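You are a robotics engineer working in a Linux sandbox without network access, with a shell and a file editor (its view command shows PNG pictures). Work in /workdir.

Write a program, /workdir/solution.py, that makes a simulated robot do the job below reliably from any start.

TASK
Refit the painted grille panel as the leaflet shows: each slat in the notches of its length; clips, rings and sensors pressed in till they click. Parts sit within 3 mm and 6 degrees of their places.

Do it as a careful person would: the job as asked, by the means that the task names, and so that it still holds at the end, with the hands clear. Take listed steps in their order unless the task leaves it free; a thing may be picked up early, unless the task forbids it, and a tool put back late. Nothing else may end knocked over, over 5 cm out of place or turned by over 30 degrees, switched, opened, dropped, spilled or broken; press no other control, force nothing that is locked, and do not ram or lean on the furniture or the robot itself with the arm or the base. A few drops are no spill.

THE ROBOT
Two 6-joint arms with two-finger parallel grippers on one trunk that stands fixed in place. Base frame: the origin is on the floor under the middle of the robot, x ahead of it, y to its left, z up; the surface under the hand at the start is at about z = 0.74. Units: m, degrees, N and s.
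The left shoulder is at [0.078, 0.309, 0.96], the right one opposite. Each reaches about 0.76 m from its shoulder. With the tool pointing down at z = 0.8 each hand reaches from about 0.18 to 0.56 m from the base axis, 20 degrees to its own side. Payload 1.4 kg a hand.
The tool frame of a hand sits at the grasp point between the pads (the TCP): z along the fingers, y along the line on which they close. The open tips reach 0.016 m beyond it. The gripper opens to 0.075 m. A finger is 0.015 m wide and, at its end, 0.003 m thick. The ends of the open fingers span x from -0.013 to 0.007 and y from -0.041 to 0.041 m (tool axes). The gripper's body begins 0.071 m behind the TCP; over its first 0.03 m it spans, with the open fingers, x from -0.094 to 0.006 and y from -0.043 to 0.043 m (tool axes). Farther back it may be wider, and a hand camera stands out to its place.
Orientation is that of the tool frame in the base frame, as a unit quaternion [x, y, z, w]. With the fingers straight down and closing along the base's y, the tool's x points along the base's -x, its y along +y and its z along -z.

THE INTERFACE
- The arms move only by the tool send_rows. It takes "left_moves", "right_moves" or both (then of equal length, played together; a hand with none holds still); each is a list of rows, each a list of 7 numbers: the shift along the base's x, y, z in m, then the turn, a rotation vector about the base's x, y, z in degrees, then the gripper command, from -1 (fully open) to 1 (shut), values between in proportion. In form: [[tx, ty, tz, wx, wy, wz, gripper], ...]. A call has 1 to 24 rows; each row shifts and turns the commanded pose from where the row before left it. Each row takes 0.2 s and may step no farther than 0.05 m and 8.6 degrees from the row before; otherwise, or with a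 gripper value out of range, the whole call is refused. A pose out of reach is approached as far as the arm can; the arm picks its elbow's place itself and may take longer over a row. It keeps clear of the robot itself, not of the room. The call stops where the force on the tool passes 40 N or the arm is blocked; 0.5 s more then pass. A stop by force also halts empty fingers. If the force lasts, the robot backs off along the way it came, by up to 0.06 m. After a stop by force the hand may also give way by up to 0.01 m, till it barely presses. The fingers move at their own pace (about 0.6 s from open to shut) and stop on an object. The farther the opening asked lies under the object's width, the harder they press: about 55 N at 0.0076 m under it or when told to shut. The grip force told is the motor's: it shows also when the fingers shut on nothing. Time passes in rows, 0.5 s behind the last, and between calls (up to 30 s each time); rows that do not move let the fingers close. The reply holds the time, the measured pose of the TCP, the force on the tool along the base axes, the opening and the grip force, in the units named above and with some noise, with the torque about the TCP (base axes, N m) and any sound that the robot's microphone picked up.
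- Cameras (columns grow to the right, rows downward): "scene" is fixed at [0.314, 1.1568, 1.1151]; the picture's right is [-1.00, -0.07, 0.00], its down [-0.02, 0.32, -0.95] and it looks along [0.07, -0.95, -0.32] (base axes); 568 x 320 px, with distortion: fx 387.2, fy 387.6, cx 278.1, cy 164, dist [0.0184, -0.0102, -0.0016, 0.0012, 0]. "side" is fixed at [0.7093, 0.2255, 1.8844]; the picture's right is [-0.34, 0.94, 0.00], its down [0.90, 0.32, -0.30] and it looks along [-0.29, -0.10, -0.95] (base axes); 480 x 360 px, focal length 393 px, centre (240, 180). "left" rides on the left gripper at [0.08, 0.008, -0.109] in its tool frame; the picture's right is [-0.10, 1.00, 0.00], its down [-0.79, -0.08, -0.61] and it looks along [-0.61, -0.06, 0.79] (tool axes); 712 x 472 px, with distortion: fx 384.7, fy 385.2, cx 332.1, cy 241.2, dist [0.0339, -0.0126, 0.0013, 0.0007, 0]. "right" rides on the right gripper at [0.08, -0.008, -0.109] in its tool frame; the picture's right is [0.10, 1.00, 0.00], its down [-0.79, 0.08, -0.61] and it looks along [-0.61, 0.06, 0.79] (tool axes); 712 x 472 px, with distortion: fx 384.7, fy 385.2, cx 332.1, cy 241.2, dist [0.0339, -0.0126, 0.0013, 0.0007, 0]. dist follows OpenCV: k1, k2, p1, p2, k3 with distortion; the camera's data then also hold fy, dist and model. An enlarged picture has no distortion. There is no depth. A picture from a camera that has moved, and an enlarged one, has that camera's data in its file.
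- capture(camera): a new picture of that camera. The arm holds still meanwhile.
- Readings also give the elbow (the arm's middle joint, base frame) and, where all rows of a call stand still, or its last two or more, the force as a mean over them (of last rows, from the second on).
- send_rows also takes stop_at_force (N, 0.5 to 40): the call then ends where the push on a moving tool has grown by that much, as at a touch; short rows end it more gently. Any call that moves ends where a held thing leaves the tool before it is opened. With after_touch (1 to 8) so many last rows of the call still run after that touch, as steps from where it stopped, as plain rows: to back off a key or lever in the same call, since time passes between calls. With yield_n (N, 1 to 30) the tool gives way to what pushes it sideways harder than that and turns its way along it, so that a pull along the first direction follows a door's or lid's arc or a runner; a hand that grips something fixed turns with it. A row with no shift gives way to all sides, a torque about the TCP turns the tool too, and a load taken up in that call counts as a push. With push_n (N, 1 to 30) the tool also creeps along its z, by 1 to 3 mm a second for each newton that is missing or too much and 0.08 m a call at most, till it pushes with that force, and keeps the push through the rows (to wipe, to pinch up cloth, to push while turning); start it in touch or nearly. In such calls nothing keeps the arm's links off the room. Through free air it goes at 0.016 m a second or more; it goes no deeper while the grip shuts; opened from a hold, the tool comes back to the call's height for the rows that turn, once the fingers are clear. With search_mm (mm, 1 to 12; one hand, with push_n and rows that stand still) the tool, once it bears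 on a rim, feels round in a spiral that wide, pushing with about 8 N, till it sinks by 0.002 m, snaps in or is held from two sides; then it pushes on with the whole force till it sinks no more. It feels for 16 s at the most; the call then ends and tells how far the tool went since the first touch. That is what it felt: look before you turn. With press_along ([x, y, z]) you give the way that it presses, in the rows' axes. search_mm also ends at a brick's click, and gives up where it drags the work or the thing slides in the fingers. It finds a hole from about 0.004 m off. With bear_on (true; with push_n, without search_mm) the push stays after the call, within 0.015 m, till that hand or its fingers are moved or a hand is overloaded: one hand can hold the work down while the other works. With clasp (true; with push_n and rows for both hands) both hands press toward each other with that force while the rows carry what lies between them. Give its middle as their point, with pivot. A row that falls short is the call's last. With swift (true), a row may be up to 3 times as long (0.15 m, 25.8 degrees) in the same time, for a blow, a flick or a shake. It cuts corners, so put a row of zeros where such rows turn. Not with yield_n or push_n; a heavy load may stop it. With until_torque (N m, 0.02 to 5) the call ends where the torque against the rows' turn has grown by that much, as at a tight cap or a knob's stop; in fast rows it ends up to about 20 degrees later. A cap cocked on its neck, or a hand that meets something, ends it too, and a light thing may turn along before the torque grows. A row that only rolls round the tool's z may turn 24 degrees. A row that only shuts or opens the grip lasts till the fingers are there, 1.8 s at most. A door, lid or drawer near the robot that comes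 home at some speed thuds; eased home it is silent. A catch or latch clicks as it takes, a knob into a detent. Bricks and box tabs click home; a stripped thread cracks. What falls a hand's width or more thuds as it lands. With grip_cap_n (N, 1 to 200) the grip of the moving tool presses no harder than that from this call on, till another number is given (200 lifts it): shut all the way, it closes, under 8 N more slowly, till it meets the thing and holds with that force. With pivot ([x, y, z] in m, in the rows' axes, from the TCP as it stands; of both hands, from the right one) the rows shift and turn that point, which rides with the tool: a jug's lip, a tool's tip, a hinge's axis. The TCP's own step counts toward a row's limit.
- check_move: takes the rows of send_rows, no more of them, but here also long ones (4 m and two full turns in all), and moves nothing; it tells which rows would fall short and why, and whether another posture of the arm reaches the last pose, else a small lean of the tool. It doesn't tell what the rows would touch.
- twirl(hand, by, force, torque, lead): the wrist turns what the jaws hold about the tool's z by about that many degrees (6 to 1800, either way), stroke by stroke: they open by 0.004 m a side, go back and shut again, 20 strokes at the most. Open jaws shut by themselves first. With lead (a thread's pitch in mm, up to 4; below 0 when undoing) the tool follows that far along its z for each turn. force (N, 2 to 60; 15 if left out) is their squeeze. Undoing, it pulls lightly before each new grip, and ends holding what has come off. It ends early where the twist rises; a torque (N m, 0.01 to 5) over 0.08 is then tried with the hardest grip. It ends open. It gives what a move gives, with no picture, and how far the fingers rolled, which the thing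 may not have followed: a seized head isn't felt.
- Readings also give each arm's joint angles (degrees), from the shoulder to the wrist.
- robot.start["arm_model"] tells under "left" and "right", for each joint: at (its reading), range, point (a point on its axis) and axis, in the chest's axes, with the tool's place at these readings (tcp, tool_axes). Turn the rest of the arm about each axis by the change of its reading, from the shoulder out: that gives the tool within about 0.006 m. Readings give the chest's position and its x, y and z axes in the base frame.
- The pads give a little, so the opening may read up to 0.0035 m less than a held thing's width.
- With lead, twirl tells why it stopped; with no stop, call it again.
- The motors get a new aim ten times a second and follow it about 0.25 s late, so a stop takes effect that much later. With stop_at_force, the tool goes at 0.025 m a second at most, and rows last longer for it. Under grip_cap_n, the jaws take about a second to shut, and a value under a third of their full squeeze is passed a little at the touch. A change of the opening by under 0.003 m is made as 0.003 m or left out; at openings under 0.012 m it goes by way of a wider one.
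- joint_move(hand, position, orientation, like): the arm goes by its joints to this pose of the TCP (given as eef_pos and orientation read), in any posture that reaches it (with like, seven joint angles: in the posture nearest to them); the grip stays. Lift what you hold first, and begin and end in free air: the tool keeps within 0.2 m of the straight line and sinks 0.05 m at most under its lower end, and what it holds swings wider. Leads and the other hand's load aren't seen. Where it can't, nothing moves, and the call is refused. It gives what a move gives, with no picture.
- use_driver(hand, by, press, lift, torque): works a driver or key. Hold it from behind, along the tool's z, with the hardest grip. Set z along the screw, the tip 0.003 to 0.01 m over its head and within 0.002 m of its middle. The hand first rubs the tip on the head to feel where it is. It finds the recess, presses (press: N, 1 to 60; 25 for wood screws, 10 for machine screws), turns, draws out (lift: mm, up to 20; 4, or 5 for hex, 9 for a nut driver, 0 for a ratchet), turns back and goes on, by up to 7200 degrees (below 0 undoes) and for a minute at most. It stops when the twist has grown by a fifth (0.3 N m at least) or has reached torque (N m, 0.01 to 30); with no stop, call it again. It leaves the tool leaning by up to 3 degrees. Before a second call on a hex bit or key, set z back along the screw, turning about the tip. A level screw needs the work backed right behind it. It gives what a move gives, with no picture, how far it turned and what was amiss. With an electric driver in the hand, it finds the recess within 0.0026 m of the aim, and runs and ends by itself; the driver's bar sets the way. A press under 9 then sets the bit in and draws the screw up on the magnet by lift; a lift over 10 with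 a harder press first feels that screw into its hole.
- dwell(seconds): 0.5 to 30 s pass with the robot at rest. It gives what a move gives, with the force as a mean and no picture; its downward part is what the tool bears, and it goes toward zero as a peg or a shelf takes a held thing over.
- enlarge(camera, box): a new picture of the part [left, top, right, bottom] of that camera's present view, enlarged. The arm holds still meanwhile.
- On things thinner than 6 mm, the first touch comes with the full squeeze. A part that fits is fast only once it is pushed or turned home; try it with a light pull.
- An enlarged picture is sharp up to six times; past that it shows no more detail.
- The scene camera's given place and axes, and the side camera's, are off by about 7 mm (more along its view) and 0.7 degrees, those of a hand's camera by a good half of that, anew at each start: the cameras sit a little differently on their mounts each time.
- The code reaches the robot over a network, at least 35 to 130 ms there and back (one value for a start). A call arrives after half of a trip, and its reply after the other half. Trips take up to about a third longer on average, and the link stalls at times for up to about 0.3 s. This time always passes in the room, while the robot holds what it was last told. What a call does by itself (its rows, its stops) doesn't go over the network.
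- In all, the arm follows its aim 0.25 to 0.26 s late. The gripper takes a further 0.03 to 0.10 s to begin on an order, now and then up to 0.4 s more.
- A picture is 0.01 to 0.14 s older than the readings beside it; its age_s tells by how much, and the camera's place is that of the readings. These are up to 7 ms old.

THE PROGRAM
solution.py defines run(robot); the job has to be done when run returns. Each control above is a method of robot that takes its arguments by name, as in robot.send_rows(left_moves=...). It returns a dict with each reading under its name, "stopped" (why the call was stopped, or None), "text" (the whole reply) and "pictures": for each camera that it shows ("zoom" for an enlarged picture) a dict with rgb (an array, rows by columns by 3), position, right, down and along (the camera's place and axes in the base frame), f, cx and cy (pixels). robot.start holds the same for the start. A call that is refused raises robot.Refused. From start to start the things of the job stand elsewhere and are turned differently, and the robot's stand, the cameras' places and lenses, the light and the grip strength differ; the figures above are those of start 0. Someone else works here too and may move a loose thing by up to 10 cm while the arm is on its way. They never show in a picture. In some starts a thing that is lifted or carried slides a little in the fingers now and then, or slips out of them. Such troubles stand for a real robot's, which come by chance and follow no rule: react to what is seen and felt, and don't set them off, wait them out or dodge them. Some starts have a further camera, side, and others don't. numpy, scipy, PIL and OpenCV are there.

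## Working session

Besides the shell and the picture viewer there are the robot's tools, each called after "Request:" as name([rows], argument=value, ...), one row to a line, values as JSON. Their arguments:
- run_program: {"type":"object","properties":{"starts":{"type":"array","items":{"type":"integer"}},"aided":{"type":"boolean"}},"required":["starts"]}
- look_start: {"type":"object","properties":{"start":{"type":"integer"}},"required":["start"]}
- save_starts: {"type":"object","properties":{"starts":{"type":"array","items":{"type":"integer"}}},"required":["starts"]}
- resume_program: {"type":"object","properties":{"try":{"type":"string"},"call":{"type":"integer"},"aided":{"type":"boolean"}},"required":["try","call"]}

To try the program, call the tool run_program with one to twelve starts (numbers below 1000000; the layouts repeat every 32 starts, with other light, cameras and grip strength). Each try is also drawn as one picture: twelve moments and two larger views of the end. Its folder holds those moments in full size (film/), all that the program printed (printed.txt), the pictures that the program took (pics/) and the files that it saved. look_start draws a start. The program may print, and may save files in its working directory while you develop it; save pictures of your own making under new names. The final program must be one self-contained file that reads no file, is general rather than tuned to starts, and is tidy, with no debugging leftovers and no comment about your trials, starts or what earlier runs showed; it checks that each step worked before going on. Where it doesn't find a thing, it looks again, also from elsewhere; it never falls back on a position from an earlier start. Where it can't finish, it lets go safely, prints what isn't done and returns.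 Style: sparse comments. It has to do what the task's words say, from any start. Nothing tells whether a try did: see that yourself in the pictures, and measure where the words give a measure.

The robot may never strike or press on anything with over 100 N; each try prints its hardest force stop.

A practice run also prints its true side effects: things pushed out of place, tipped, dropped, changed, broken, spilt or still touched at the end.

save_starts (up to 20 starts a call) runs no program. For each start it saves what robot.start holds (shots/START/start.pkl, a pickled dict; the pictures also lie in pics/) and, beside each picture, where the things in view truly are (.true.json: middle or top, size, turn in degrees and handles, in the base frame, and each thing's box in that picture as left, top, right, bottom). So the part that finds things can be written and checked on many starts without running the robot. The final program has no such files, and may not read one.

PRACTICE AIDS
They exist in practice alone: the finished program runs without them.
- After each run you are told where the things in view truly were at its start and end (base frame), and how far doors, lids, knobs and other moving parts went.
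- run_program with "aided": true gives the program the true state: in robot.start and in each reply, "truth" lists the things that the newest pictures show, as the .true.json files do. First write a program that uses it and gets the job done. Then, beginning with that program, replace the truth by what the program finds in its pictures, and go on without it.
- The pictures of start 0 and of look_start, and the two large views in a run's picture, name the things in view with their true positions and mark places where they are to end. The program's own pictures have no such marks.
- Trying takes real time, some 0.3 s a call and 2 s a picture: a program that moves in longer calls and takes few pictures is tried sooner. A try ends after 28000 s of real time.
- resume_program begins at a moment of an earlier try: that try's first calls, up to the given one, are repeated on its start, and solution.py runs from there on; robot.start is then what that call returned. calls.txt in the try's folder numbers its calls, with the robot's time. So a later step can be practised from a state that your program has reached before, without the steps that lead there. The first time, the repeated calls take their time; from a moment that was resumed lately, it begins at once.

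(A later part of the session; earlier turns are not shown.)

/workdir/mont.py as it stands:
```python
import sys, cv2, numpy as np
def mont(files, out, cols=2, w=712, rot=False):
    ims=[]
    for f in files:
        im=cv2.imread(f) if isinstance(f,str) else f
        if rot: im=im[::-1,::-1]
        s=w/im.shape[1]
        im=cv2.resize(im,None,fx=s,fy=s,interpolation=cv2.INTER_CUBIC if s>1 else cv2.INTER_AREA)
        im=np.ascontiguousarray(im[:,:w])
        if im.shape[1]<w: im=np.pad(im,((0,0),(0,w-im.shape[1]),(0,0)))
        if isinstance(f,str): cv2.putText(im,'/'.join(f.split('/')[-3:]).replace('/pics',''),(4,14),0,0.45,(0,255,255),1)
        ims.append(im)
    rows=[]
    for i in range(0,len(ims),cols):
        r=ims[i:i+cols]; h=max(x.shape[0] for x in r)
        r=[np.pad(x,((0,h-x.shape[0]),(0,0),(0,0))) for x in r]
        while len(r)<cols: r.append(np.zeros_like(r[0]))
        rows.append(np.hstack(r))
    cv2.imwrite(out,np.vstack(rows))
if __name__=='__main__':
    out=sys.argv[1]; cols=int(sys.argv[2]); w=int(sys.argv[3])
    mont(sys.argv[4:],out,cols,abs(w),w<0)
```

```bash
cd /workdir; ls shots/*/pics/000_side.png; python3 mont.py tmp/a.png 3 568 $(for i in $(seq 0 14); do echo shots/$i/pics/000_scene.png; done); python3 mont.py tmp/b.png 3 560 $(for i in $(seq 0 15); do ls shots/$i/pics/000_side.png; done)
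```

```text
shots/0/pics/000_side.png
shots/1/pics/000_side.png
shots/10/pics/000_side.png
shots/11/pics/000_side.png
shots/12/pics/000_side.png
shots/13/pics/000_side.png
shots/14/pics/000_side.png
shots/15/pics/000_side.png
shots/2/pics/000_side.png
shots/3/pics/000_side.png
shots/32/pics/000_side.png
shots/33/pics/000_side.png
shots/34/pics/000_side.png
shots/35/pics/000_side.png
shots/36/pics/000_side.png
shots/37/pics/000_side.png
shots/38/pics/000_side.png
shots/39/pics/000_side.png
shots/4/pics/000_side.png
shots/5/pics/000_side.png
shots/6/pics/000_side.png
shots/7/pics/000_side.png
shots/8/pics/000_side.png
shots/9/pics/000_side.png
```

View /workdir/tmp/a.png

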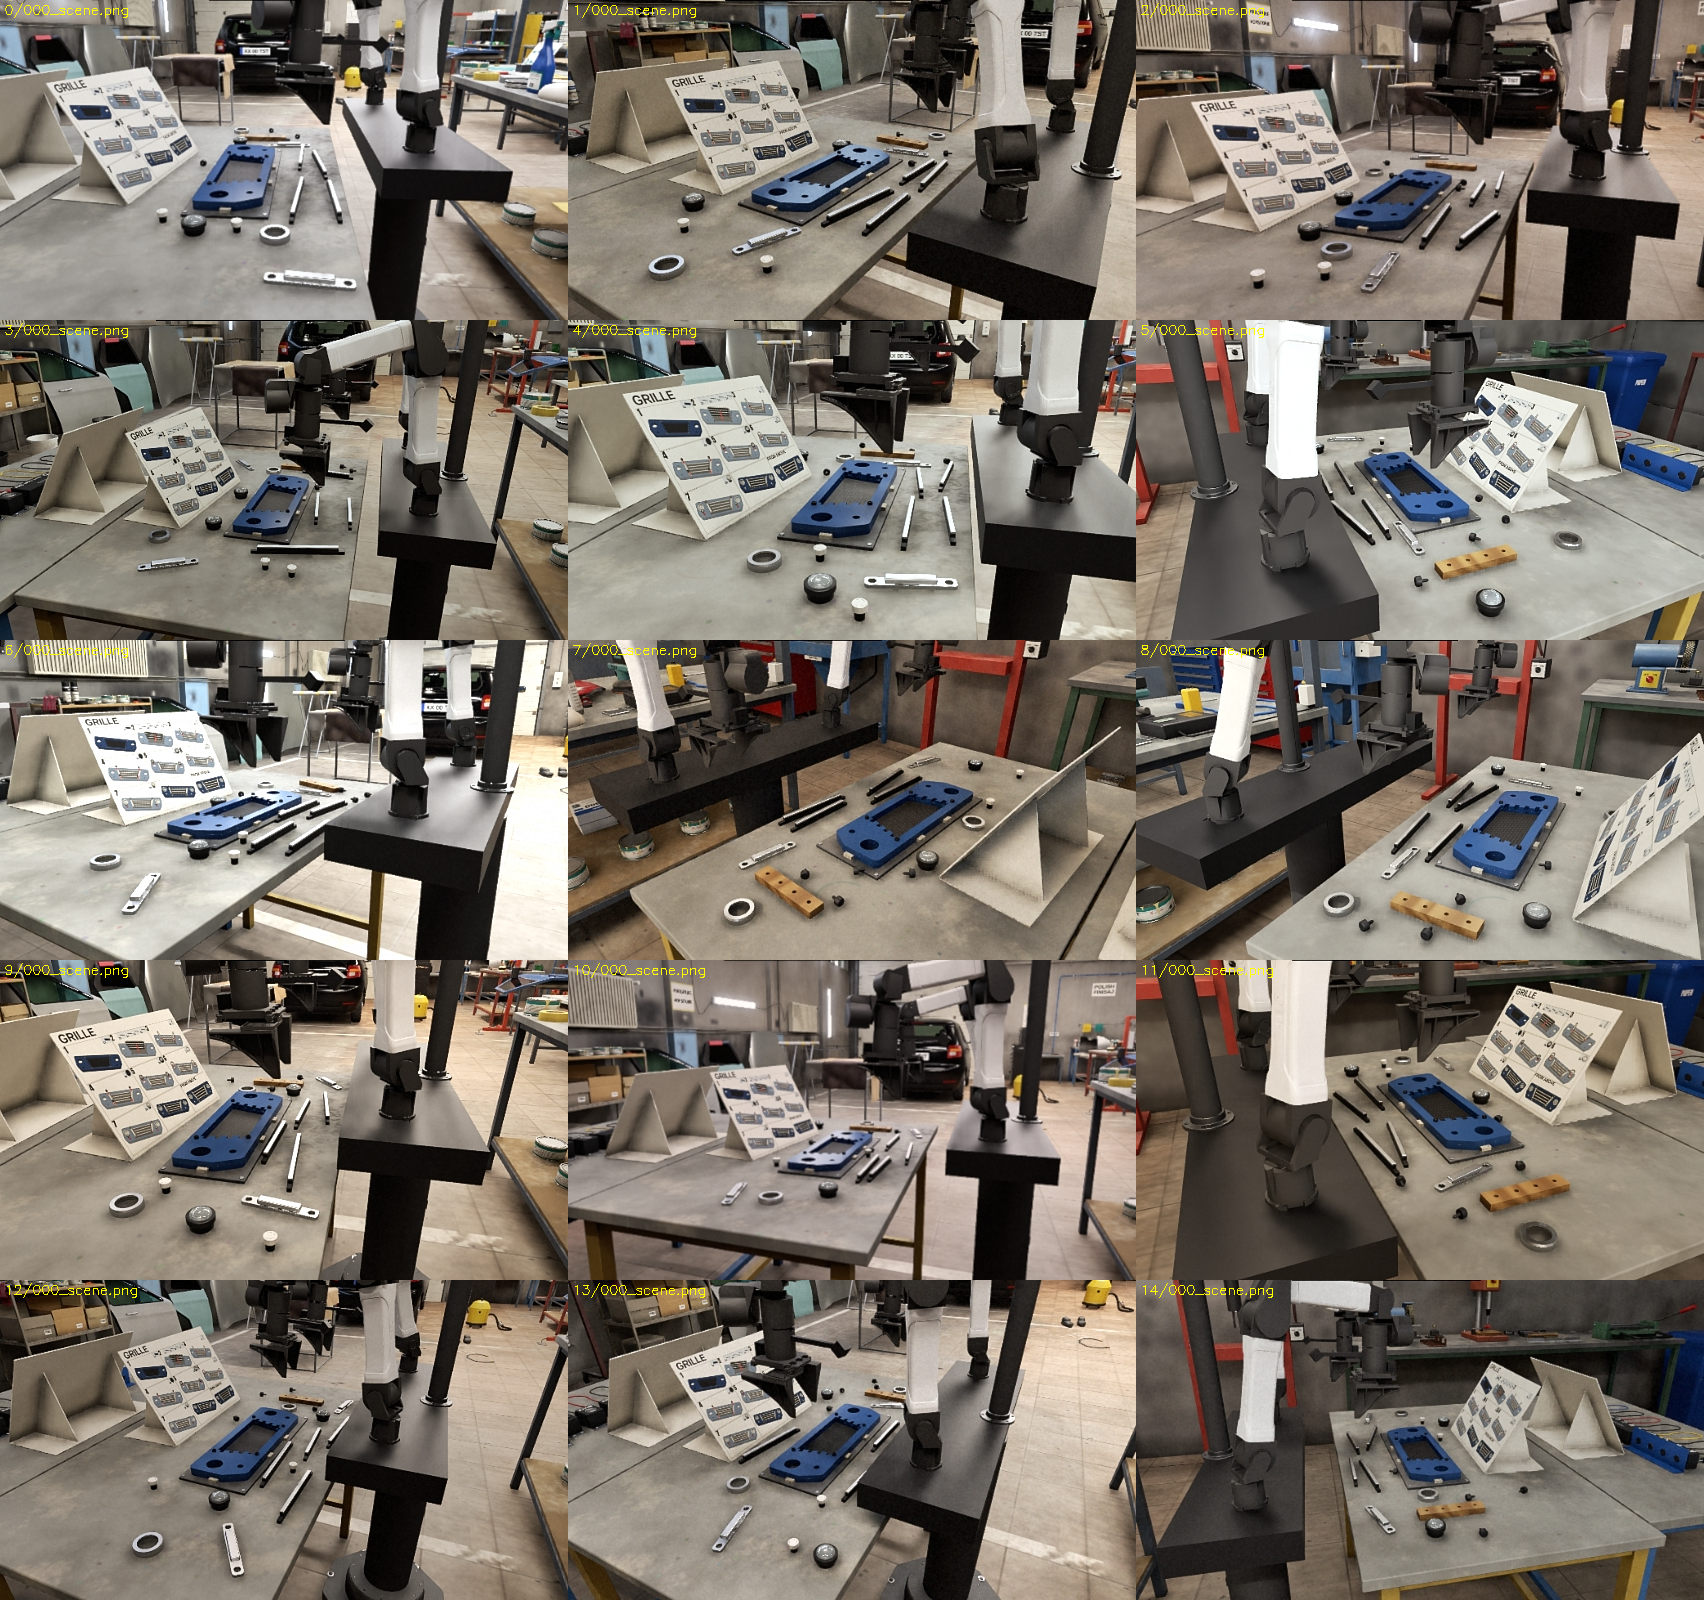

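View /workdir/tmp/b.png

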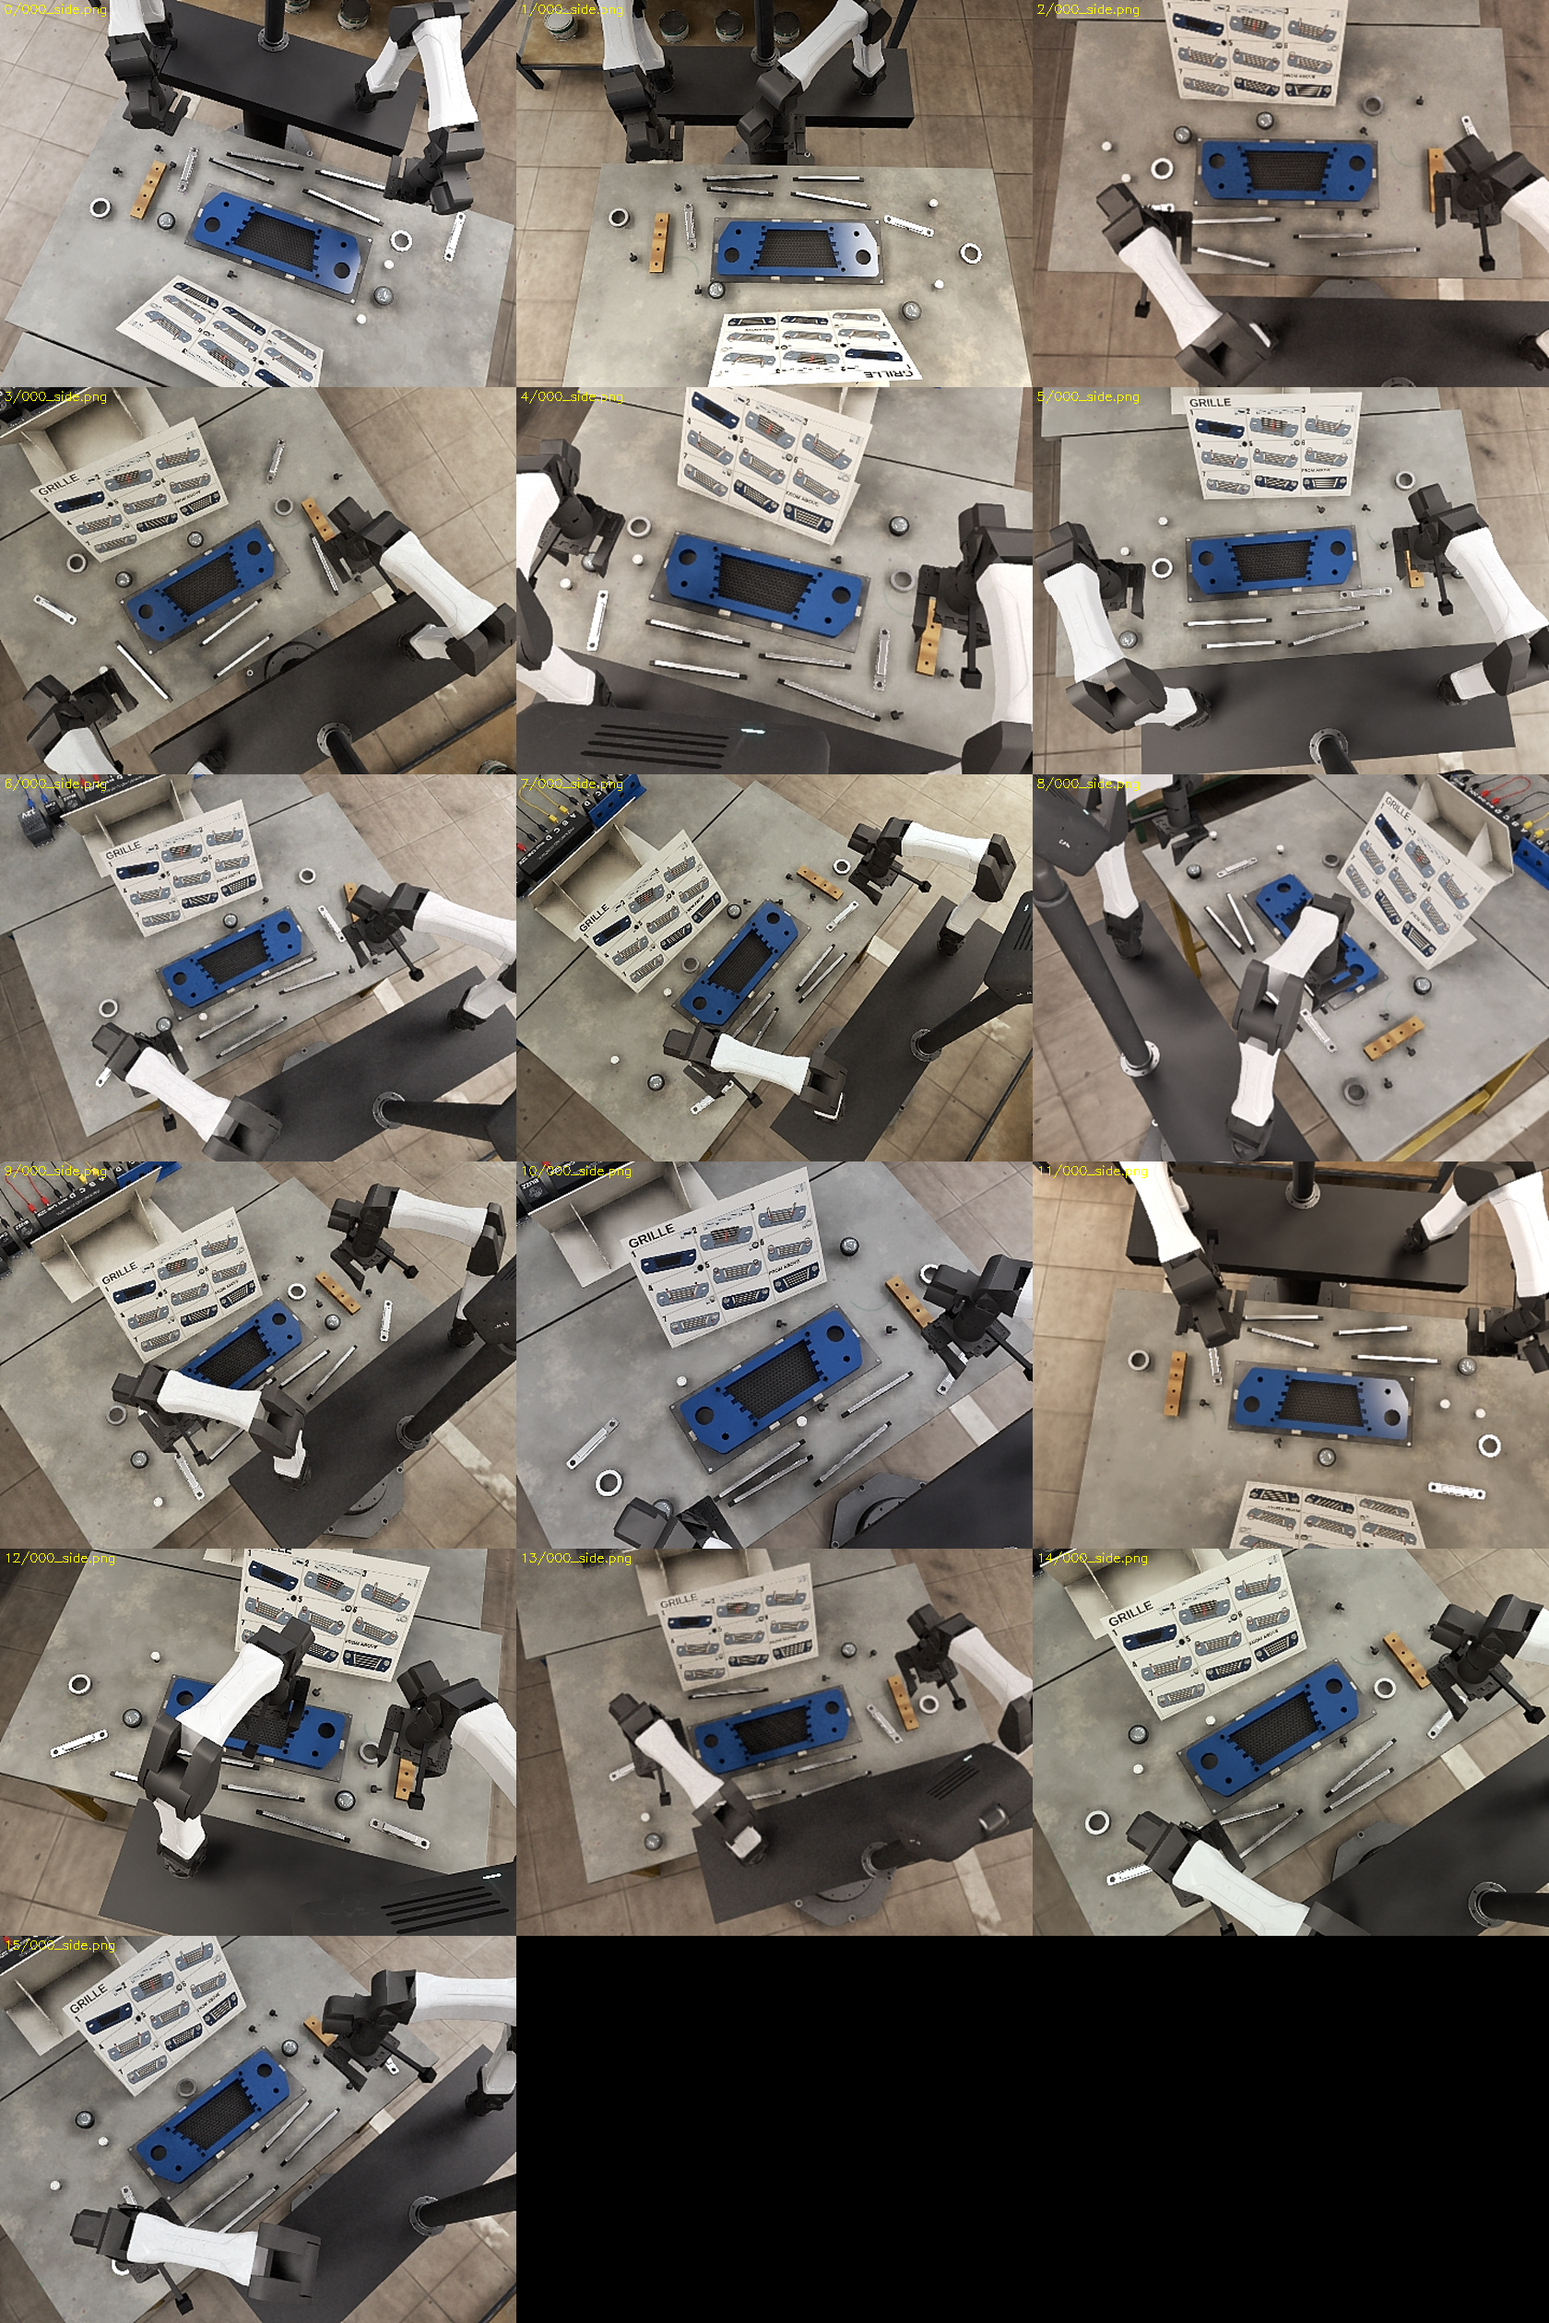

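```bash
cd /workdir; cat > tab.py <<'E'
import json,glob,pickle,numpy as np
def truth(s):
    T={}
    for f in glob.glob(f'shots/{s}/pics/*.true.json'):
        for t in json.load(open(f))['things']:
            T[(t['name'],tuple(t['centre']))]=t
    return list(T.values())
if __name__=='__main__':
  for s in list(range(16))+[32,33]:
    d=pickle.load(open(f'shots/{s}/start.pkl','rb'))
    T=truth(s)
    print(s,len(T),'L',d['left_eef_pos'],'R',d['right_eef_pos'],d['chest position'], 'z',T[0]['foot_top_z'][0], 'f',d['pictures']['left']['f'],d['pictures']['left']['rgb'].shape,d['pictures']['right']['f'],d['pictures']['right']['rgb'].shape)
    ab={'shortest slat':'s1','short slat':'s2','long slat':'s3','longest slat':'s4','side trim':'tr','fog light':'fog','fog light ring':'ring','parking sensor':'sen','push clip':'clip'}
    print('   ','; '.join(f"{ab.get(t['name'],t['name'])} {int(t['centre'][0]*1000)},{int(t['centre'][1]*1000)}"+(f" y{t['yaw']:.0f}" if t['name'] in('side trim','push clip') or 'slat' in t['name'] else '')+(f" t{t['tilt']}" if t['tilt'] not in (0,90) or (t['tilt']==0)==(t['name']=='push clip') else '') for t in sorted(T,key=lambda t:t['name'])))
  print({(t['name'],tuple(t['size'])) for s in range(16) for t in truth(s)})
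E
python3 tab.py
```

```text
0 16 L [0.2805, 0.4386, 0.9691] R [0.2991, -0.1493, 0.9686] [0.0001, 0.0, 0.96] z 0.74 f 384.7 (472, 712, 3) 384.7 (472, 712, 3)
    fog 526,501; fog 533,-104; ring 369,512; ring 558,-294; s3 273,88 y-82; s4 329,337 y-95; sen 444,494; sen 601,463; clip 443,-295 y96; clip 607,116 y87; clip 379,-156 y-11; clip 341,-211 y81; s2 247,340 y-87; s1 324,35 y-92; tr 305,647 y-94; tr 367,-111 y-84
1 16 L [0.2699, 0.0416, 0.9686] R [0.3139, -0.2391, 0.9978] [0.0001, 0.0, 0.9602] z 0.74 f 384.7 (472, 712, 3) 384.7 (472, 712, 3)
    fog 691,403; fog 646,-118; ring 533,587; ring 443,-417; s3 314,-70 y-86; s4 381,199 y80; sen 621,483; sen 389,496; clip 398,-120 y-114; clip 643,-171 y-174; clip 557,-361 y-149; clip 345,-258 y-147; s2 313,195 y-90; s1 357,-69 y-94; tr 454,422 y161; tr 463,-209 y-80
2 16 L [0.2357, 0.4867, 0.9685] R [0.317, -0.1073, 0.9688] [-0.0001, 0.0, 0.9602] z 0.74 f 384.7 (472, 712, 3) 384.7 (472, 712, 3)
    fog 574,525; fog 617,310; ring 484,575; ring 670,21; s3 276,22 y-85; s4 350,383 y-87; sen 539,721; sen 454,663; clip 377,41 y-160; clip 594,45 y-137; clip 368,110 y178; clip 688,-107 y-15; s2 258,380 y-101; s1 315,131 y-88; tr 376,609 y4; tr 577,-249 y-70
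3 16 L [0.2984, 0.3971, 0.9692] R [0.3009, -0.2551, 0.9684] [0.0, 0.0001, 0.96] z 0.74 f 384.7 (472, 712, 3) 384.7 (472, 712, 3)
    fog 617,293; fog 613,54; ring 734,392; ring 569,-223; s3 351,88 y-83; s4 357,377 y13; sen 419,469; sen 351,484; clip 564,-412 y-106; clip 266,-301 y-164; clip 369,-84 y-151; clip 307,-343 y159; s2 248,105 y-84; s1 358,-236 y172; tr 647,514 y119; tr 704,-276 y43
4 16 L [0.2987, 0.3953, 0.9656] R [0.3062, -0.2491, 1.0243] [-0.0001, -0.0001, 0.9601] z 0.74 f 384.7 (472, 712, 3) 384.7 (472, 712, 3)
    fog 386,493; fog 667,-177; ring 507,427; ring 534,-210; s3 224,-106 y-96; s4 290,205 y-88; sen 419,393; sen 319,528; clip 512,-367 y132; clip 232,-250 y-59; clip 545,-51 y102; clip 342,-338 y-93; s2 212,177 y-84; s1 291,-39 y-82; tr 261,430 y-78; tr 342,-198 y95
5 16 L [0.2799, 0.4326, 0.9915] R [0.3223, -0.2278, 0.9686] [-0.0, -0.0001, 0.9599] z 0.74 f 384.7 (472, 712, 3) 384.7 (472, 712, 3)
    fog 249,498; fog 366,-409; ring 439,405; ring 644,-298; s3 223,-35 y-78; s4 275,234 y88; sen 492,504; sen 571,398; clip 458,-216 y-54; clip 287,-306 y-9; clip 567,-178 y-123; clip 577,-45 y41; s2 213,200 y-91; s1 285,-40 y-90; tr 377,599 y-108; tr 326,-148 y-180
6 16 L [0.269, 0.4467, 0.9682] R [0.2991, -0.1481, 0.9685] [0.0, -0.0, 0.9602] z 0.74 f 384.7 (472, 712, 3) 384.7 (472, 712, 3)
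    fog 446,430; fog 656,107; ring 574,560; ring 687,-198; s3 425,37 y-93; s4 295,217 y-88; sen 361,423; sen 414,319; clip 337,-154 y-19; clip 415,-253 y-102; clip 320,-239 y-117; clip 670,-27 y127; s2 368,263 y-88; s1 360,-17 y-98; tr 415,609 y-150; tr 499,-182 y92
7 16 L [0.294, 0.4103, 0.9969] R [0.2959, -0.2616, 0.9689] [0.0, -0.0001, 0.96] z 0.74 f 384.7 (472, 712, 3) 384.7 (472, 712, 3)
    fog 498,536; fog 670,-26; ring 664,199; ring 493,-387; s3 309,-26 y-95; s4 406,229 y-92; sen 636,562; sen 654,314; clip 607,-244 y176; clip 663,-84 y-140; clip 579,-147 y-50 t95; clip 500,-230 y134; s2 347,247 y-83; s1 347,-38 y-90; tr 347,466 y165; tr 384,-238 y173
8 16 L [0.2659, 0.4559, 0.967] R [0.3148, -0.114, 0.9686] [0.0, -0.0, 0.96] z 0.74 f 384.7 (472, 712, 3) 384.7 (472, 712, 3)
    fog 361,553; fog 674,-163; ring 755,365; ring 346,-303; s3 320,20 y-84; s4 384,307 y-100; sen 640,489; sen 491,665; clip 533,-176 y131; clip 425,-323 y71; clip 525,-289 y91; clip 647,19 y-161; s2 328,308 y-87; s1 414,15 y-90; tr 488,505 y-92; tr 369,-114 y0
9 16 L [0.2579, 0.4631, 0.9925] R [0.3018, -0.1443, 1.0163] [0.0001, 0.0001, 0.9601] z 0.74 f 384.7 (472, 712, 3) 384.7 (472, 712, 3)
    fog 367,578; fog 346,-103; ring 515,559; ring 497,-93; s3 230,3 y-81; s4 259,328 y-84; sen 473,498; sen 245,603; clip 586,-181 y18; clip 425,-119 y-17; clip 350,-263 y144; clip 601,-54 y-92; s2 321,249 y-91; s1 287,63 y-91; tr 254,501 y-97; tr 251,-239 y39
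10 16 L [0.2723, 0.4493, 0.9894] R [0.3036, -0.1392, 0.9686] [0.0001, 0.0, 0.9601] z 0.74 f 384.7 (472, 712, 3) 384.7 (472, 712, 3)
    fog 426,512; fog 731,-205; ring 543,582; ring 555,-334; s3 301,96 y-85; s4 385,290 y-90; sen 422,154; sen 652,334; clip 425,90 y-99; clip 650,57 y-130; clip 396,-211 y162; clip 491,-159 y-123; s2 353,282 y87; s1 381,-33 y-92; tr 642,574 y15; tr 327,-224 y19
11 16 L [0.2825, 0.4332, 0.9677] R [0.2979, -0.1511, 1.0019] [0.0, -0.0001, 0.96] z 0.74 f 384.7 (472, 712, 3) 384.7 (472, 712, 3)
    fog 349,472; fog 617,123; ring 549,537; ring 412,-397; s3 262,-28 y-84; s4 346,288 y-88; sen 454,417; sen 470,508; clip 510,-206 y78; clip 267,-176 y-96; clip 321,-303 y-166; clip 595,-3 y22; s2 275,220 y-81; s1 316,-19 y-99; tr 669,459 y-3; tr 391,-196 y-75
12 16 L [0.3401, 0.1996, 0.9688] R [0.3223, -0.0866, 0.9689] [-0.0, 0.0, 0.9602] z 0.74 f 384.7 (472, 712, 3) 384.7 (472, 712, 3)
    fog 372,544; fog 292,-7; ring 433,711; ring 430,-49; s3 213,76 y-94; s4 320,326 y92; sen 270,347; sen 555,544; clip 573,-138 y-173; clip 484,-234 y-172; clip 564,110 y-31; clip 341,-77 y-79; s2 225,445 y-91; s1 267,184 y94; tr 281,654 y37; tr 250,-145 y-10
13 16 L [0.2807, 0.4332, 1.0135] R [0.3192, -0.2324, 0.9687] [0.0, -0.0001, 0.96] z 0.74 f 384.7 (472, 712, 3) 384.7 (472, 712, 3)
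    fog 172,552; fog 567,-139; ring 490,444; ring 338,-312; s3 189,30 y-87; s4 538,246 y80; sen 264,412; sen 244,558; clip 503,-48 y-105; clip 463,-355 y159; clip 539,-206 y126; clip 428,-297 y161; s2 217,272 y-95; s1 252,43 y-92; tr 399,564 y13; tr 321,-167 y-70
14 16 L [0.2768, 0.4395, 0.9666] R [0.2942, -0.1579, 1.0094] [0.0, -0.0001, 0.96] z 0.74 f 384.7 (472, 712, 3) 384.7 (472, 712, 3)
    fog 707,444; fog 451,-321; ring 570,626; ring 482,-144; s3 345,26 y97; s4 402,349 y-106; sen 642,277; sen 629,485; clip 588,-184 y7; clip 739,-181 y-161; clip 419,27 y160; clip 554,-351 y93; s2 327,310 y-85; s1 302,62 y-91; tr 423,599 y167; tr 335,-232 y-165
15 16 L [0.2441, 0.4851, 0.9684] R [0.264, -0.0735, 1.0102] [0.0002, -0.0, 0.9599] z 0.74 f 384.7 (472, 712, 3) 384.7 (472, 712, 3)
    fog 707,477; fog 512,-84; ring 340,612; ring 608,211; s3 282,43 y94; s4 308,347 y-92; sen 624,474; sen 606,633; clip 322,-141 y-56; clip 628,-127 y-168; clip 627,-47 y-173; clip 441,-122 y-32; s2 240,304 y-91; s1 346,71 y-83; tr 427,518 y-102; tr 333,-278 y-100
32 16 L [0.2806, 0.4384, 0.9688] R [0.325, -0.2245, 0.9921] [0.0, 0.0001, 0.9601] z 0.74 f 384.7 (472, 712, 3) 384.7 (472, 712, 3)
    fog 526,501; fog 533,-104; ring 369,512; ring 558,-294; s3 273,88 y-82; s4 330,337 y-95; sen 444,494; sen 601,463; clip 443,-295 y96; clip 607,116 y87; clip 379,-156 y-11; clip 341,-211 y81; s2 247,340 y-87; s1 324,35 y-92; tr 306,647 y-94; tr 367,-111 y-84
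33 16 L [0.2936, 0.4055, 0.9663] R [0.3057, -0.2496, 0.9686] [-0.0, -0.0, 0.96] z 0.74 f 384.7 (472, 712, 3) 384.7 (472, 712, 3)
    fog 691,403; fog 646,-118; ring 533,587; ring 443,-417; s3 314,-70 y-86; s4 381,199 y80; sen 621,483; sen 389,496; clip 398,-120 y-114; clip 643,-171 y-174; clip 557,-361 y-149; clip 345,-258 y-147; s2 313,195 y-90; s1 357,-69 y-94; tr 454,422 y161; tr 463,-209 y-80
{('long slat', (0.226, 0.01, 0.022)), ('fog light ring', (0.058, 0.058, 0.014)), ('short slat', (0.214, 0.01, 0.022)), ('side trim', (0.022, 0.142, 0.016)), ('push clip', (0.019, 0.019, 0.025)), ('longest slat', (0.24, 0.01, 0.022)), ('shortest slat', (0.2, 0.01, 0.022)), ('fog light', (0.048, 0.048, 0.034)), ('parking sensor', (0.022, 0.022, 0.026))}
```

```bash
cd /workdir; cat > solution.py <<'E'
import numpy as np, time, os, sys
from scipy.spatial.transform import Rotation as Rot
def run(robot):
    print(os.getcwd(), os.listdir('.'), sys.path[:3], [m for m in dir(robot) if not m.startswith('_')])
    def rd(r): return np.array(r['right_eef_pos']), Rot.from_quat(r['right_orientation'])
    p0,R0=rd(robot.start); cmd=p0.copy()
    def mv(rows,**k):
        nonlocal cmd
        t=time.time()
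        r=robot.send_rows(right_moves=rows,**k)
        cmd=cmd+np.sum(np.array(rows)[:,:3],0)
        p,R=rd(r)
        print('t',r['time'],'n',len(rows),'step',np.round(np.sum(np.array(rows)[:,:3],0)*1000,1),'pos',np.round(p*1000,1),'err',np.round((p-cmd)*1000,1),'rot',np.round((R*R0.inv()).as_rotvec(degrees=True),2),'F',r['right_contact_force'],list(r['pictures']),round(time.time()-t,2))
        return r
    z=[0,0,0,0,0,0,-1]
    r=mv([z]); print(r['text']); print(list(r))
    r=mv([[0.03,0.03,-0.03,0,0,0,-1]]*4)
    mv([z]); mv([z]*5)
    for ax in range(3):
        for s in [1]*6+[-1]*8:
            d=[0,0,0,0,0,0,-1]; d[ax]=s*0.001
            mv([d])
    r=robot.capture(camera='right'); print(r['text'], list(r))
    r=robot.check_move(right_moves=[[0.3,0,0,0,0,0,-1],[0.1,0,0,0,0,0,-1]]); print(r)
    r=robot.dwell(seconds=1); print(r['text'])
E
```

```text
(no output)
```

Request:
run_program(starts=[0])

```text
start 0: the program crashed; ended at 1 s after 2 calls; force stops 0; side effects: none; picture: runs/004_start0/film.png
truly, at the start (base frame, m): shortest slat middle [0.324, 0.035, 0.751], turned -92.0 degrees; short slat middle [0.247, 0.34, 0.751], turned -87.0 degrees; long slat middle [0.273, 0.088, 0.751], turned -82.0 degrees; longest slat middle [0.329, 0.337, 0.751], turned -95.0 degrees; side trim middle [0.305, 0.647, 0.748], turned -94.0 degrees; fog light middle [0.526, 0.501, 0.757], turned 80.0 degrees; side trim middle [0.367, -0.111, 0.748], turned -84.0 degrees; fog light middle [0.533, -0.104, 0.757], turned 120.0 degrees; fog light ring middle [0.369, 0.512, 0.747], turned 160.0 degrees; fog light ring middle [0.558, -0.294, 0.747], turned -130.0 degrees; parking sensor middle [0.444, 0.494, 0.753], turned 25.0 degrees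; parking sensor middle [0.601, 0.463, 0.753], turned 101.0 degrees; push clip middle [0.443, -0.295, 0.749], turned 96.0 degrees; push clip middle [0.607, 0.116, 0.749], turned 87.0 degrees; push clip middle [0.379, -0.156, 0.749], turned -11.0 degrees; push clip middle [0.341, -0.211, 0.749], turned 81.0 degrees
truly, at the end (base frame, m): shortest slat middle [0.324, 0.035, 0.751], turned -92.0 degrees; short slat middle [0.247, 0.34, 0.751], turned -87.0 degrees; long slat middle [0.273, 0.088, 0.751], turned -82.0 degrees; longest slat middle [0.329, 0.337, 0.751], turned -95.0 degrees; side trim middle [0.305, 0.647, 0.748], turned -94.0 degrees; fog light middle [0.526, 0.501, 0.757], turned 80.0 degrees; side trim middle [0.367, -0.111, 0.748], turned -84.0 degrees; fog light middle [0.533, -0.104, 0.757], turned 120.0 degrees; fog light ring middle [0.369, 0.512, 0.747], turned 160.0 degrees; fog light ring middle [0.558, -0.294, 0.747], turned -130.0 degrees; parking sensor middle [0.444, 0.494, 0.753], turned 25.0 degrees; parking sensor middle [0.601, 0.463, 0.753], turned 101.0 degrees; push clip middle [0.443, -0.295, 0.749], turned 96.0 degrees; push clip middle [0.607, 0.116, 0.749], turned 87.0 degrees; push clip middle [0.379, -0.156, 0.749], turned -11.0 degrees; push clip middle [0.341, -0.211, 0.749], turned 81.0 degrees
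t 0.8 n 1 step [0 0 0] pos [ 299.  -149.3  968.6] err [-0.1  0.   0. ] rot [0. 0. 0.] F [0.8, 0.6, -0.1] [] 0.52
time: 0.8
left_eef_pos: [0.2804, 0.4387, 0.9691]
left_orientation: [-0.002, 1.0, 0.005, 0.0]
left_contact_force: [0.4, 0.1, -0.2]
left_mean force: [-0.12, 0.25, 0.15]
left_torque: [-0.01, 0.01, -0.02]
left_gripper_width: 0.0751
left_grip_force: 0.0
left_joint angles: [-27.5, 5.5, 0.0, 101.3, 72.9, 90.5, -27.2]
left_elbow: [0.1001, 0.3209, 1.2231]
right_eef_pos: [0.299, -0.1493, 0.9686]
right_orientation: [-0.002, 1.0, 0.0, 0.002]
right_contact_force: [0.8, 0.6, -0.1]
right_mean force: [0.29, 0.05, 0.24]
right_torque: [-0.01, 0.04, -0.01]
right_gripper_width: 0.0751
right_grip_force: 0.0
right_joint angles: [28.1, 10.5, 0.0, 95.6, 73.7, 90.1, 27.9]
right_elbow: [0.1199, -0.2681, 1.22]
right joints allow a turn about the tool's z of: [90.0, -150.0]
chest position: [0.0001, 0.0, 0.96]
chest axes: [[1.0, 0.0, 0.0], [0.0, 1.0, 0.0], [0.0, 0.0, 1.0]]
['stopped', 'text', 'time', 'left_eef_pos', 'left_orientation', 'left_contact_force', 'left_mean force', 'left_torque', 'left_gripper_width', 'left_grip_force', 'left_joint angles', 'left_elbow', 'right_eef_pos', 'right_orientation', 'right_contact_force', 'right_mean force', 'right_torque', 'right_gripper_width', 'right_grip_force', 'right_joint angles', 'right_elbow', "right joints allow a turn about the tool's z of", 'chest position', 'chest axes', 'pictures']
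Traceback (most recent call last):
  File "solution.py", line 17, in run
    r=mv([[0.03,0.03,-0.03,0,0,0,-1]]*4)
  File "solution.py", line 10, in mv
    r=robot.send_rows(right_moves=rows,**k)
Refused: row 1 steps farther than a row can; nothing moved
```

```bash
cd /workdir; cat $(ls -d runs/* | tail -1)/printed.txt | cut -c1-400
```

```text
t 0.8 n 1 step [0 0 0] pos [ 299.  -149.3  968.6] err [-0.1  0.   0. ] rot [0. 0. 0.] F [0.8, 0.6, -0.1] [] 0.52
time: 0.8
left_eef_pos: [0.2804, 0.4387, 0.9691]
left_orientation: [-0.002, 1.0, 0.005, 0.0]
left_contact_force: [0.4, 0.1, -0.2]
left_mean force: [-0.12, 0.25, 0.15]
left_torque: [-0.01, 0.01, -0.02]
left_gripper_width: 0.0751
left_grip_force: 0.0
left_joint angles: [-27.5, 5.5, 0.0, 101.3, 72.9, 90.5, -27.2]
left_elbow: [0.1001, 0.3209, 1.2231]
right_eef_pos: [0.299, -0.1493, 0.9686]
right_orientation: [-0.002, 1.0, 0.0, 0.002]
right_contact_force: [0.8, 0.6, -0.1]
right_mean force: [0.29, 0.05, 0.24]
right_torque: [-0.01, 0.04, -0.01]
right_gripper_width: 0.0751
right_grip_force: 0.0
right_joint angles: [28.1, 10.5, 0.0, 95.6, 73.7, 90.1, 27.9]
right_elbow: [0.1199, -0.2681, 1.22]
right joints allow a turn about the tool's z of: [90.0, -150.0]
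chest position: [0.0001, 0.0, 0.96]
chest axes: [[1.0, 0.0, 0.0], [0.0, 1.0, 0.0], [0.0, 0.0, 1.0]]
['stopped', 'text', 'time', 'left_eef_pos', 'left_orientation', 'left_contact_force', 'left_mean force', 'left_torque', 'left_gripper_width', 'left_grip_force', 'left_joint angles', 'left_elbow', 'right_eef_pos', 'right_orientation', 'right_contact_force', 'right_mean force', 'right_torque', 'right_gripper_width', 'right_grip_force', 'right_joint angles', 'right_elbow', "right joints allow a turn 
Traceback (most recent call last):
  File "solution.py", line 17, in run
    r=mv([[0.03,0.03,-0.03,0,0,0,-1]]*4)
  File "solution.py", line 10, in mv
    r=robot.send_rows(right_moves=rows,**k)
Refused: row 1 steps farther than a row can; nothing moved
```

```bash
cd /workdir; sed -i 's/\[\[0.03,0.03,-0.03,0,0,0,-1\]\]\*4/[[0.02,0.02,-0.02,0,0,0,-1]]*6/; s/print(os.getcwd.*$/pass/; s/; print(r\[.text.\]); print(list(r))//' solution.py
```

```text
(no output)
```

Request:
run_program(starts=[0])

```text
start 0: the program ran to its end; ended at 40 s after 49 calls; force stops 0; side effects: none; picture: runs/005_start0/film.png
truly, at the start (base frame, m): shortest slat middle [0.324, 0.035, 0.751], turned -92.0 degrees; short slat middle [0.247, 0.34, 0.751], turned -87.0 degrees; long slat middle [0.273, 0.088, 0.751], turned -82.0 degrees; longest slat middle [0.329, 0.337, 0.751], turned -95.0 degrees; side trim middle [0.305, 0.647, 0.748], turned -94.0 degrees; fog light middle [0.526, 0.501, 0.757], turned 80.0 degrees; side trim middle [0.367, -0.111, 0.748], turned -84.0 degrees; fog light middle [0.533, -0.104, 0.757], turned 120.0 degrees; fog light ring middle [0.369, 0.512, 0.747], turned 160.0 degrees; fog light ring middle [0.558, -0.294, 0.747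], turned -130.0 degrees; parking sensor middle [0.444, 0.494, 0.753], turned 25.0 degrees; parking sensor middle [0.601, 0.463, 0.753], turned 101.0 degrees; push clip middle [0.443, -0.295, 0.749], turned 96.0 degrees; push clip middle [0.607, 0.116, 0.749], turned 87.0 degrees; push clip middle [0.379, -0.156, 0.749], turned -11.0 degrees; push clip middle [0.341, -0.211, 0.749], turned 81.0 degrees
truly, at the end (base frame, m): shortest slat middle [0.324, 0.035, 0.751], turned -92.0 degrees; short slat middle [0.247, 0.34, 0.751], turned -87.0 degrees; long slat middle [0.273, 0.088, 0.751], turned -82.0 degrees; longest slat middle [0.329, 0.337, 0.751], turned -95.0 degrees; side trim middle [0.305, 0.647, 0.748], turned -94.0 degrees; fog light middle [0.526, 0.501, 0.757], turned 80.0 degrees; side trim middle [0.367, -0.111, 0.748], turned -84.0 degrees; fog light middle [0.533, -0.104, 0.757], turned 120.0 degrees; fog light ring middle [0.369, 0.512, 0.747], turned 160.0 degrees; fog light ring middle [0.558, -0.294, 0.747], turned -130.0 degrees; parking sensor middle [0.444, 0.494, 0.753], turned 25.0 degrees; parking sensor middle [0.601, 0.463, 0.753], turned 101.0 degrees; push clip middle [0.443, -0.295, 0.749], turned 96.0 degrees; push clip middle [0.607, 0.116, 0.749], turned 87.0 degrees; push clip middle [0.379, -0.156, 0.749], turned -11.0 degrees; push clip middle [0.341, -0.211, 0.749], turned 81.0 degrees
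0] [] 0.57
t 30.8 n 1 step [0. 0. 1.] pos [417.1 -31.  853. ] err [ 0.   0.3 -0.6] rot [ 0.11  0.11 -0.11] F [-0.4, 0.0, -1.1] [] 0.58
t 31.5 n 1 step [0. 0. 1.] pos [416.7 -31.3 853.6] err [-0.4 -0.  -1. ] rot [ 0.    0.11 -0.11] F [-0.5, 0.1, -0.3] [] 0.59
t 32.3 n 1 step [ 0.  0. -1.] pos [416.5 -30.9 853.2] err [-0.6  0.4 -0.4] rot [ 0.    0.11 -0.11] F [1.9, 1.0, 0.6] [] 0.52
t 33.2 n 1 step [ 0.  0. -1.] pos [417.4 -31.  853.7] err [0.3 0.3 1.1] rot [ 0.11  0.   -0.11] F [3.8, 2.9, -0.1] [] 0.57
t 34.0 n 1 step [ 0.  0. -1.] pos [417.2 -30.9 852.2] err [0.1 0.4 0.6] rot [ 0.11  0.11 -0.11] F [-1.4, -1.4, -0.4] [] 0.87
t 34.8 n 1 step [ 0.  0. -1.] pos [416.6 -30.8 851. ] err [-0.5  0.5  0.4] rot [ 0.    0.11 -0.11] F [1.7, 1.5, 0.1] [] 0.59
t 35.5 n 1 step [ 0.  0. -1.] pos [416.7 -30.8 850.6] err [-0.4  0.5  1. ] rot [-0.    0.23 -0.11] F [-1.8, -1.6, 0.3] [] 0.59
t 36.5 n 1 step [ 0.  0. -1.] pos [416.4 -31.  848.7] err [-0.7  0.3  0.1] rot [-0.    0.23 -0.11] F [-3.9, -3.4, -0.8] [] 0.58
t 37.3 n 1 step [ 0.  0. -1.] pos [416.8 -31.2 848.5] err [-0.3  0.1  0.9] rot [ 0.11  0.11 -0.11] F [3.8, 3.3, 1.2] [] 0.54
t 38.1 n 1 step [ 0.  0. -1.] pos [416.8 -30.9 847.6] err [-0.3  0.4  1. ] rot [ 0.11  0.11 -0.11] F [-0.2, -0.1, -0.1] [] 0.48
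taken ['stopped', 'text', 'taken', 'pictures']
{'stopped': None, 'text': 'right hand would fall short: row 1, 2 (row 1: joint 4 at its end (1 is at the shoulder); short by 0.254 m and 0.0 degrees; no clear posture reaches the last pose from here)', 'right hand would fall short': 'row 1, 2 (row 1: joint 4 at its end (1 is at the shoulder); short by 0.254 m and 0.0 degrees; no clear posture reaches the last pose from here)', 'pictures': {}}
time: 39.9
left_eef_pos: [0.2805, 0.4387, 0.9691]
left_orientation: [-0.002, 1.0, 0.005, 0.001]
left_contact_force: [-0.1, 0.7, 0.9]
left_mean force: [-0.16, -0.03, -0.1]
left_torque: [0.01, 0.0, 0.0]
left_gripper_width: 0.0751
left_grip_force: 0.1
left_joint angles: [-27.5, 5.5, 0.0, 101.3, 72.9, 90.5, -27.2]
left_elbow: [0.1001, 0.3209, 1.2231]
right_eef_pos: [0.4167, -0.031, 0.8475]
right_orientation: [-0.001, 1.0, 0.0, 0.001]
right_contact_force: [0.1, -0.2, 0.2]
right_mean force: [-0.3, -0.06, 0.31]
right_torque: [0.02, 0.03, 0.02]
right_gripper_width: 0.0751
right_grip_force: 0.1
right_joint angles: [33.9, 53.3, 0.0, 57.2, 69.4, 90.0, 33.8]
right_elbow: [0.252, -0.171, 1.1181]
chest position: [0.0001, 0.0, 0.96]
chest axes: [[1.0, 0.0, 0.0], [0.0, 1.0, 0.0], [0.0, 0.0, 1.0]]
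```

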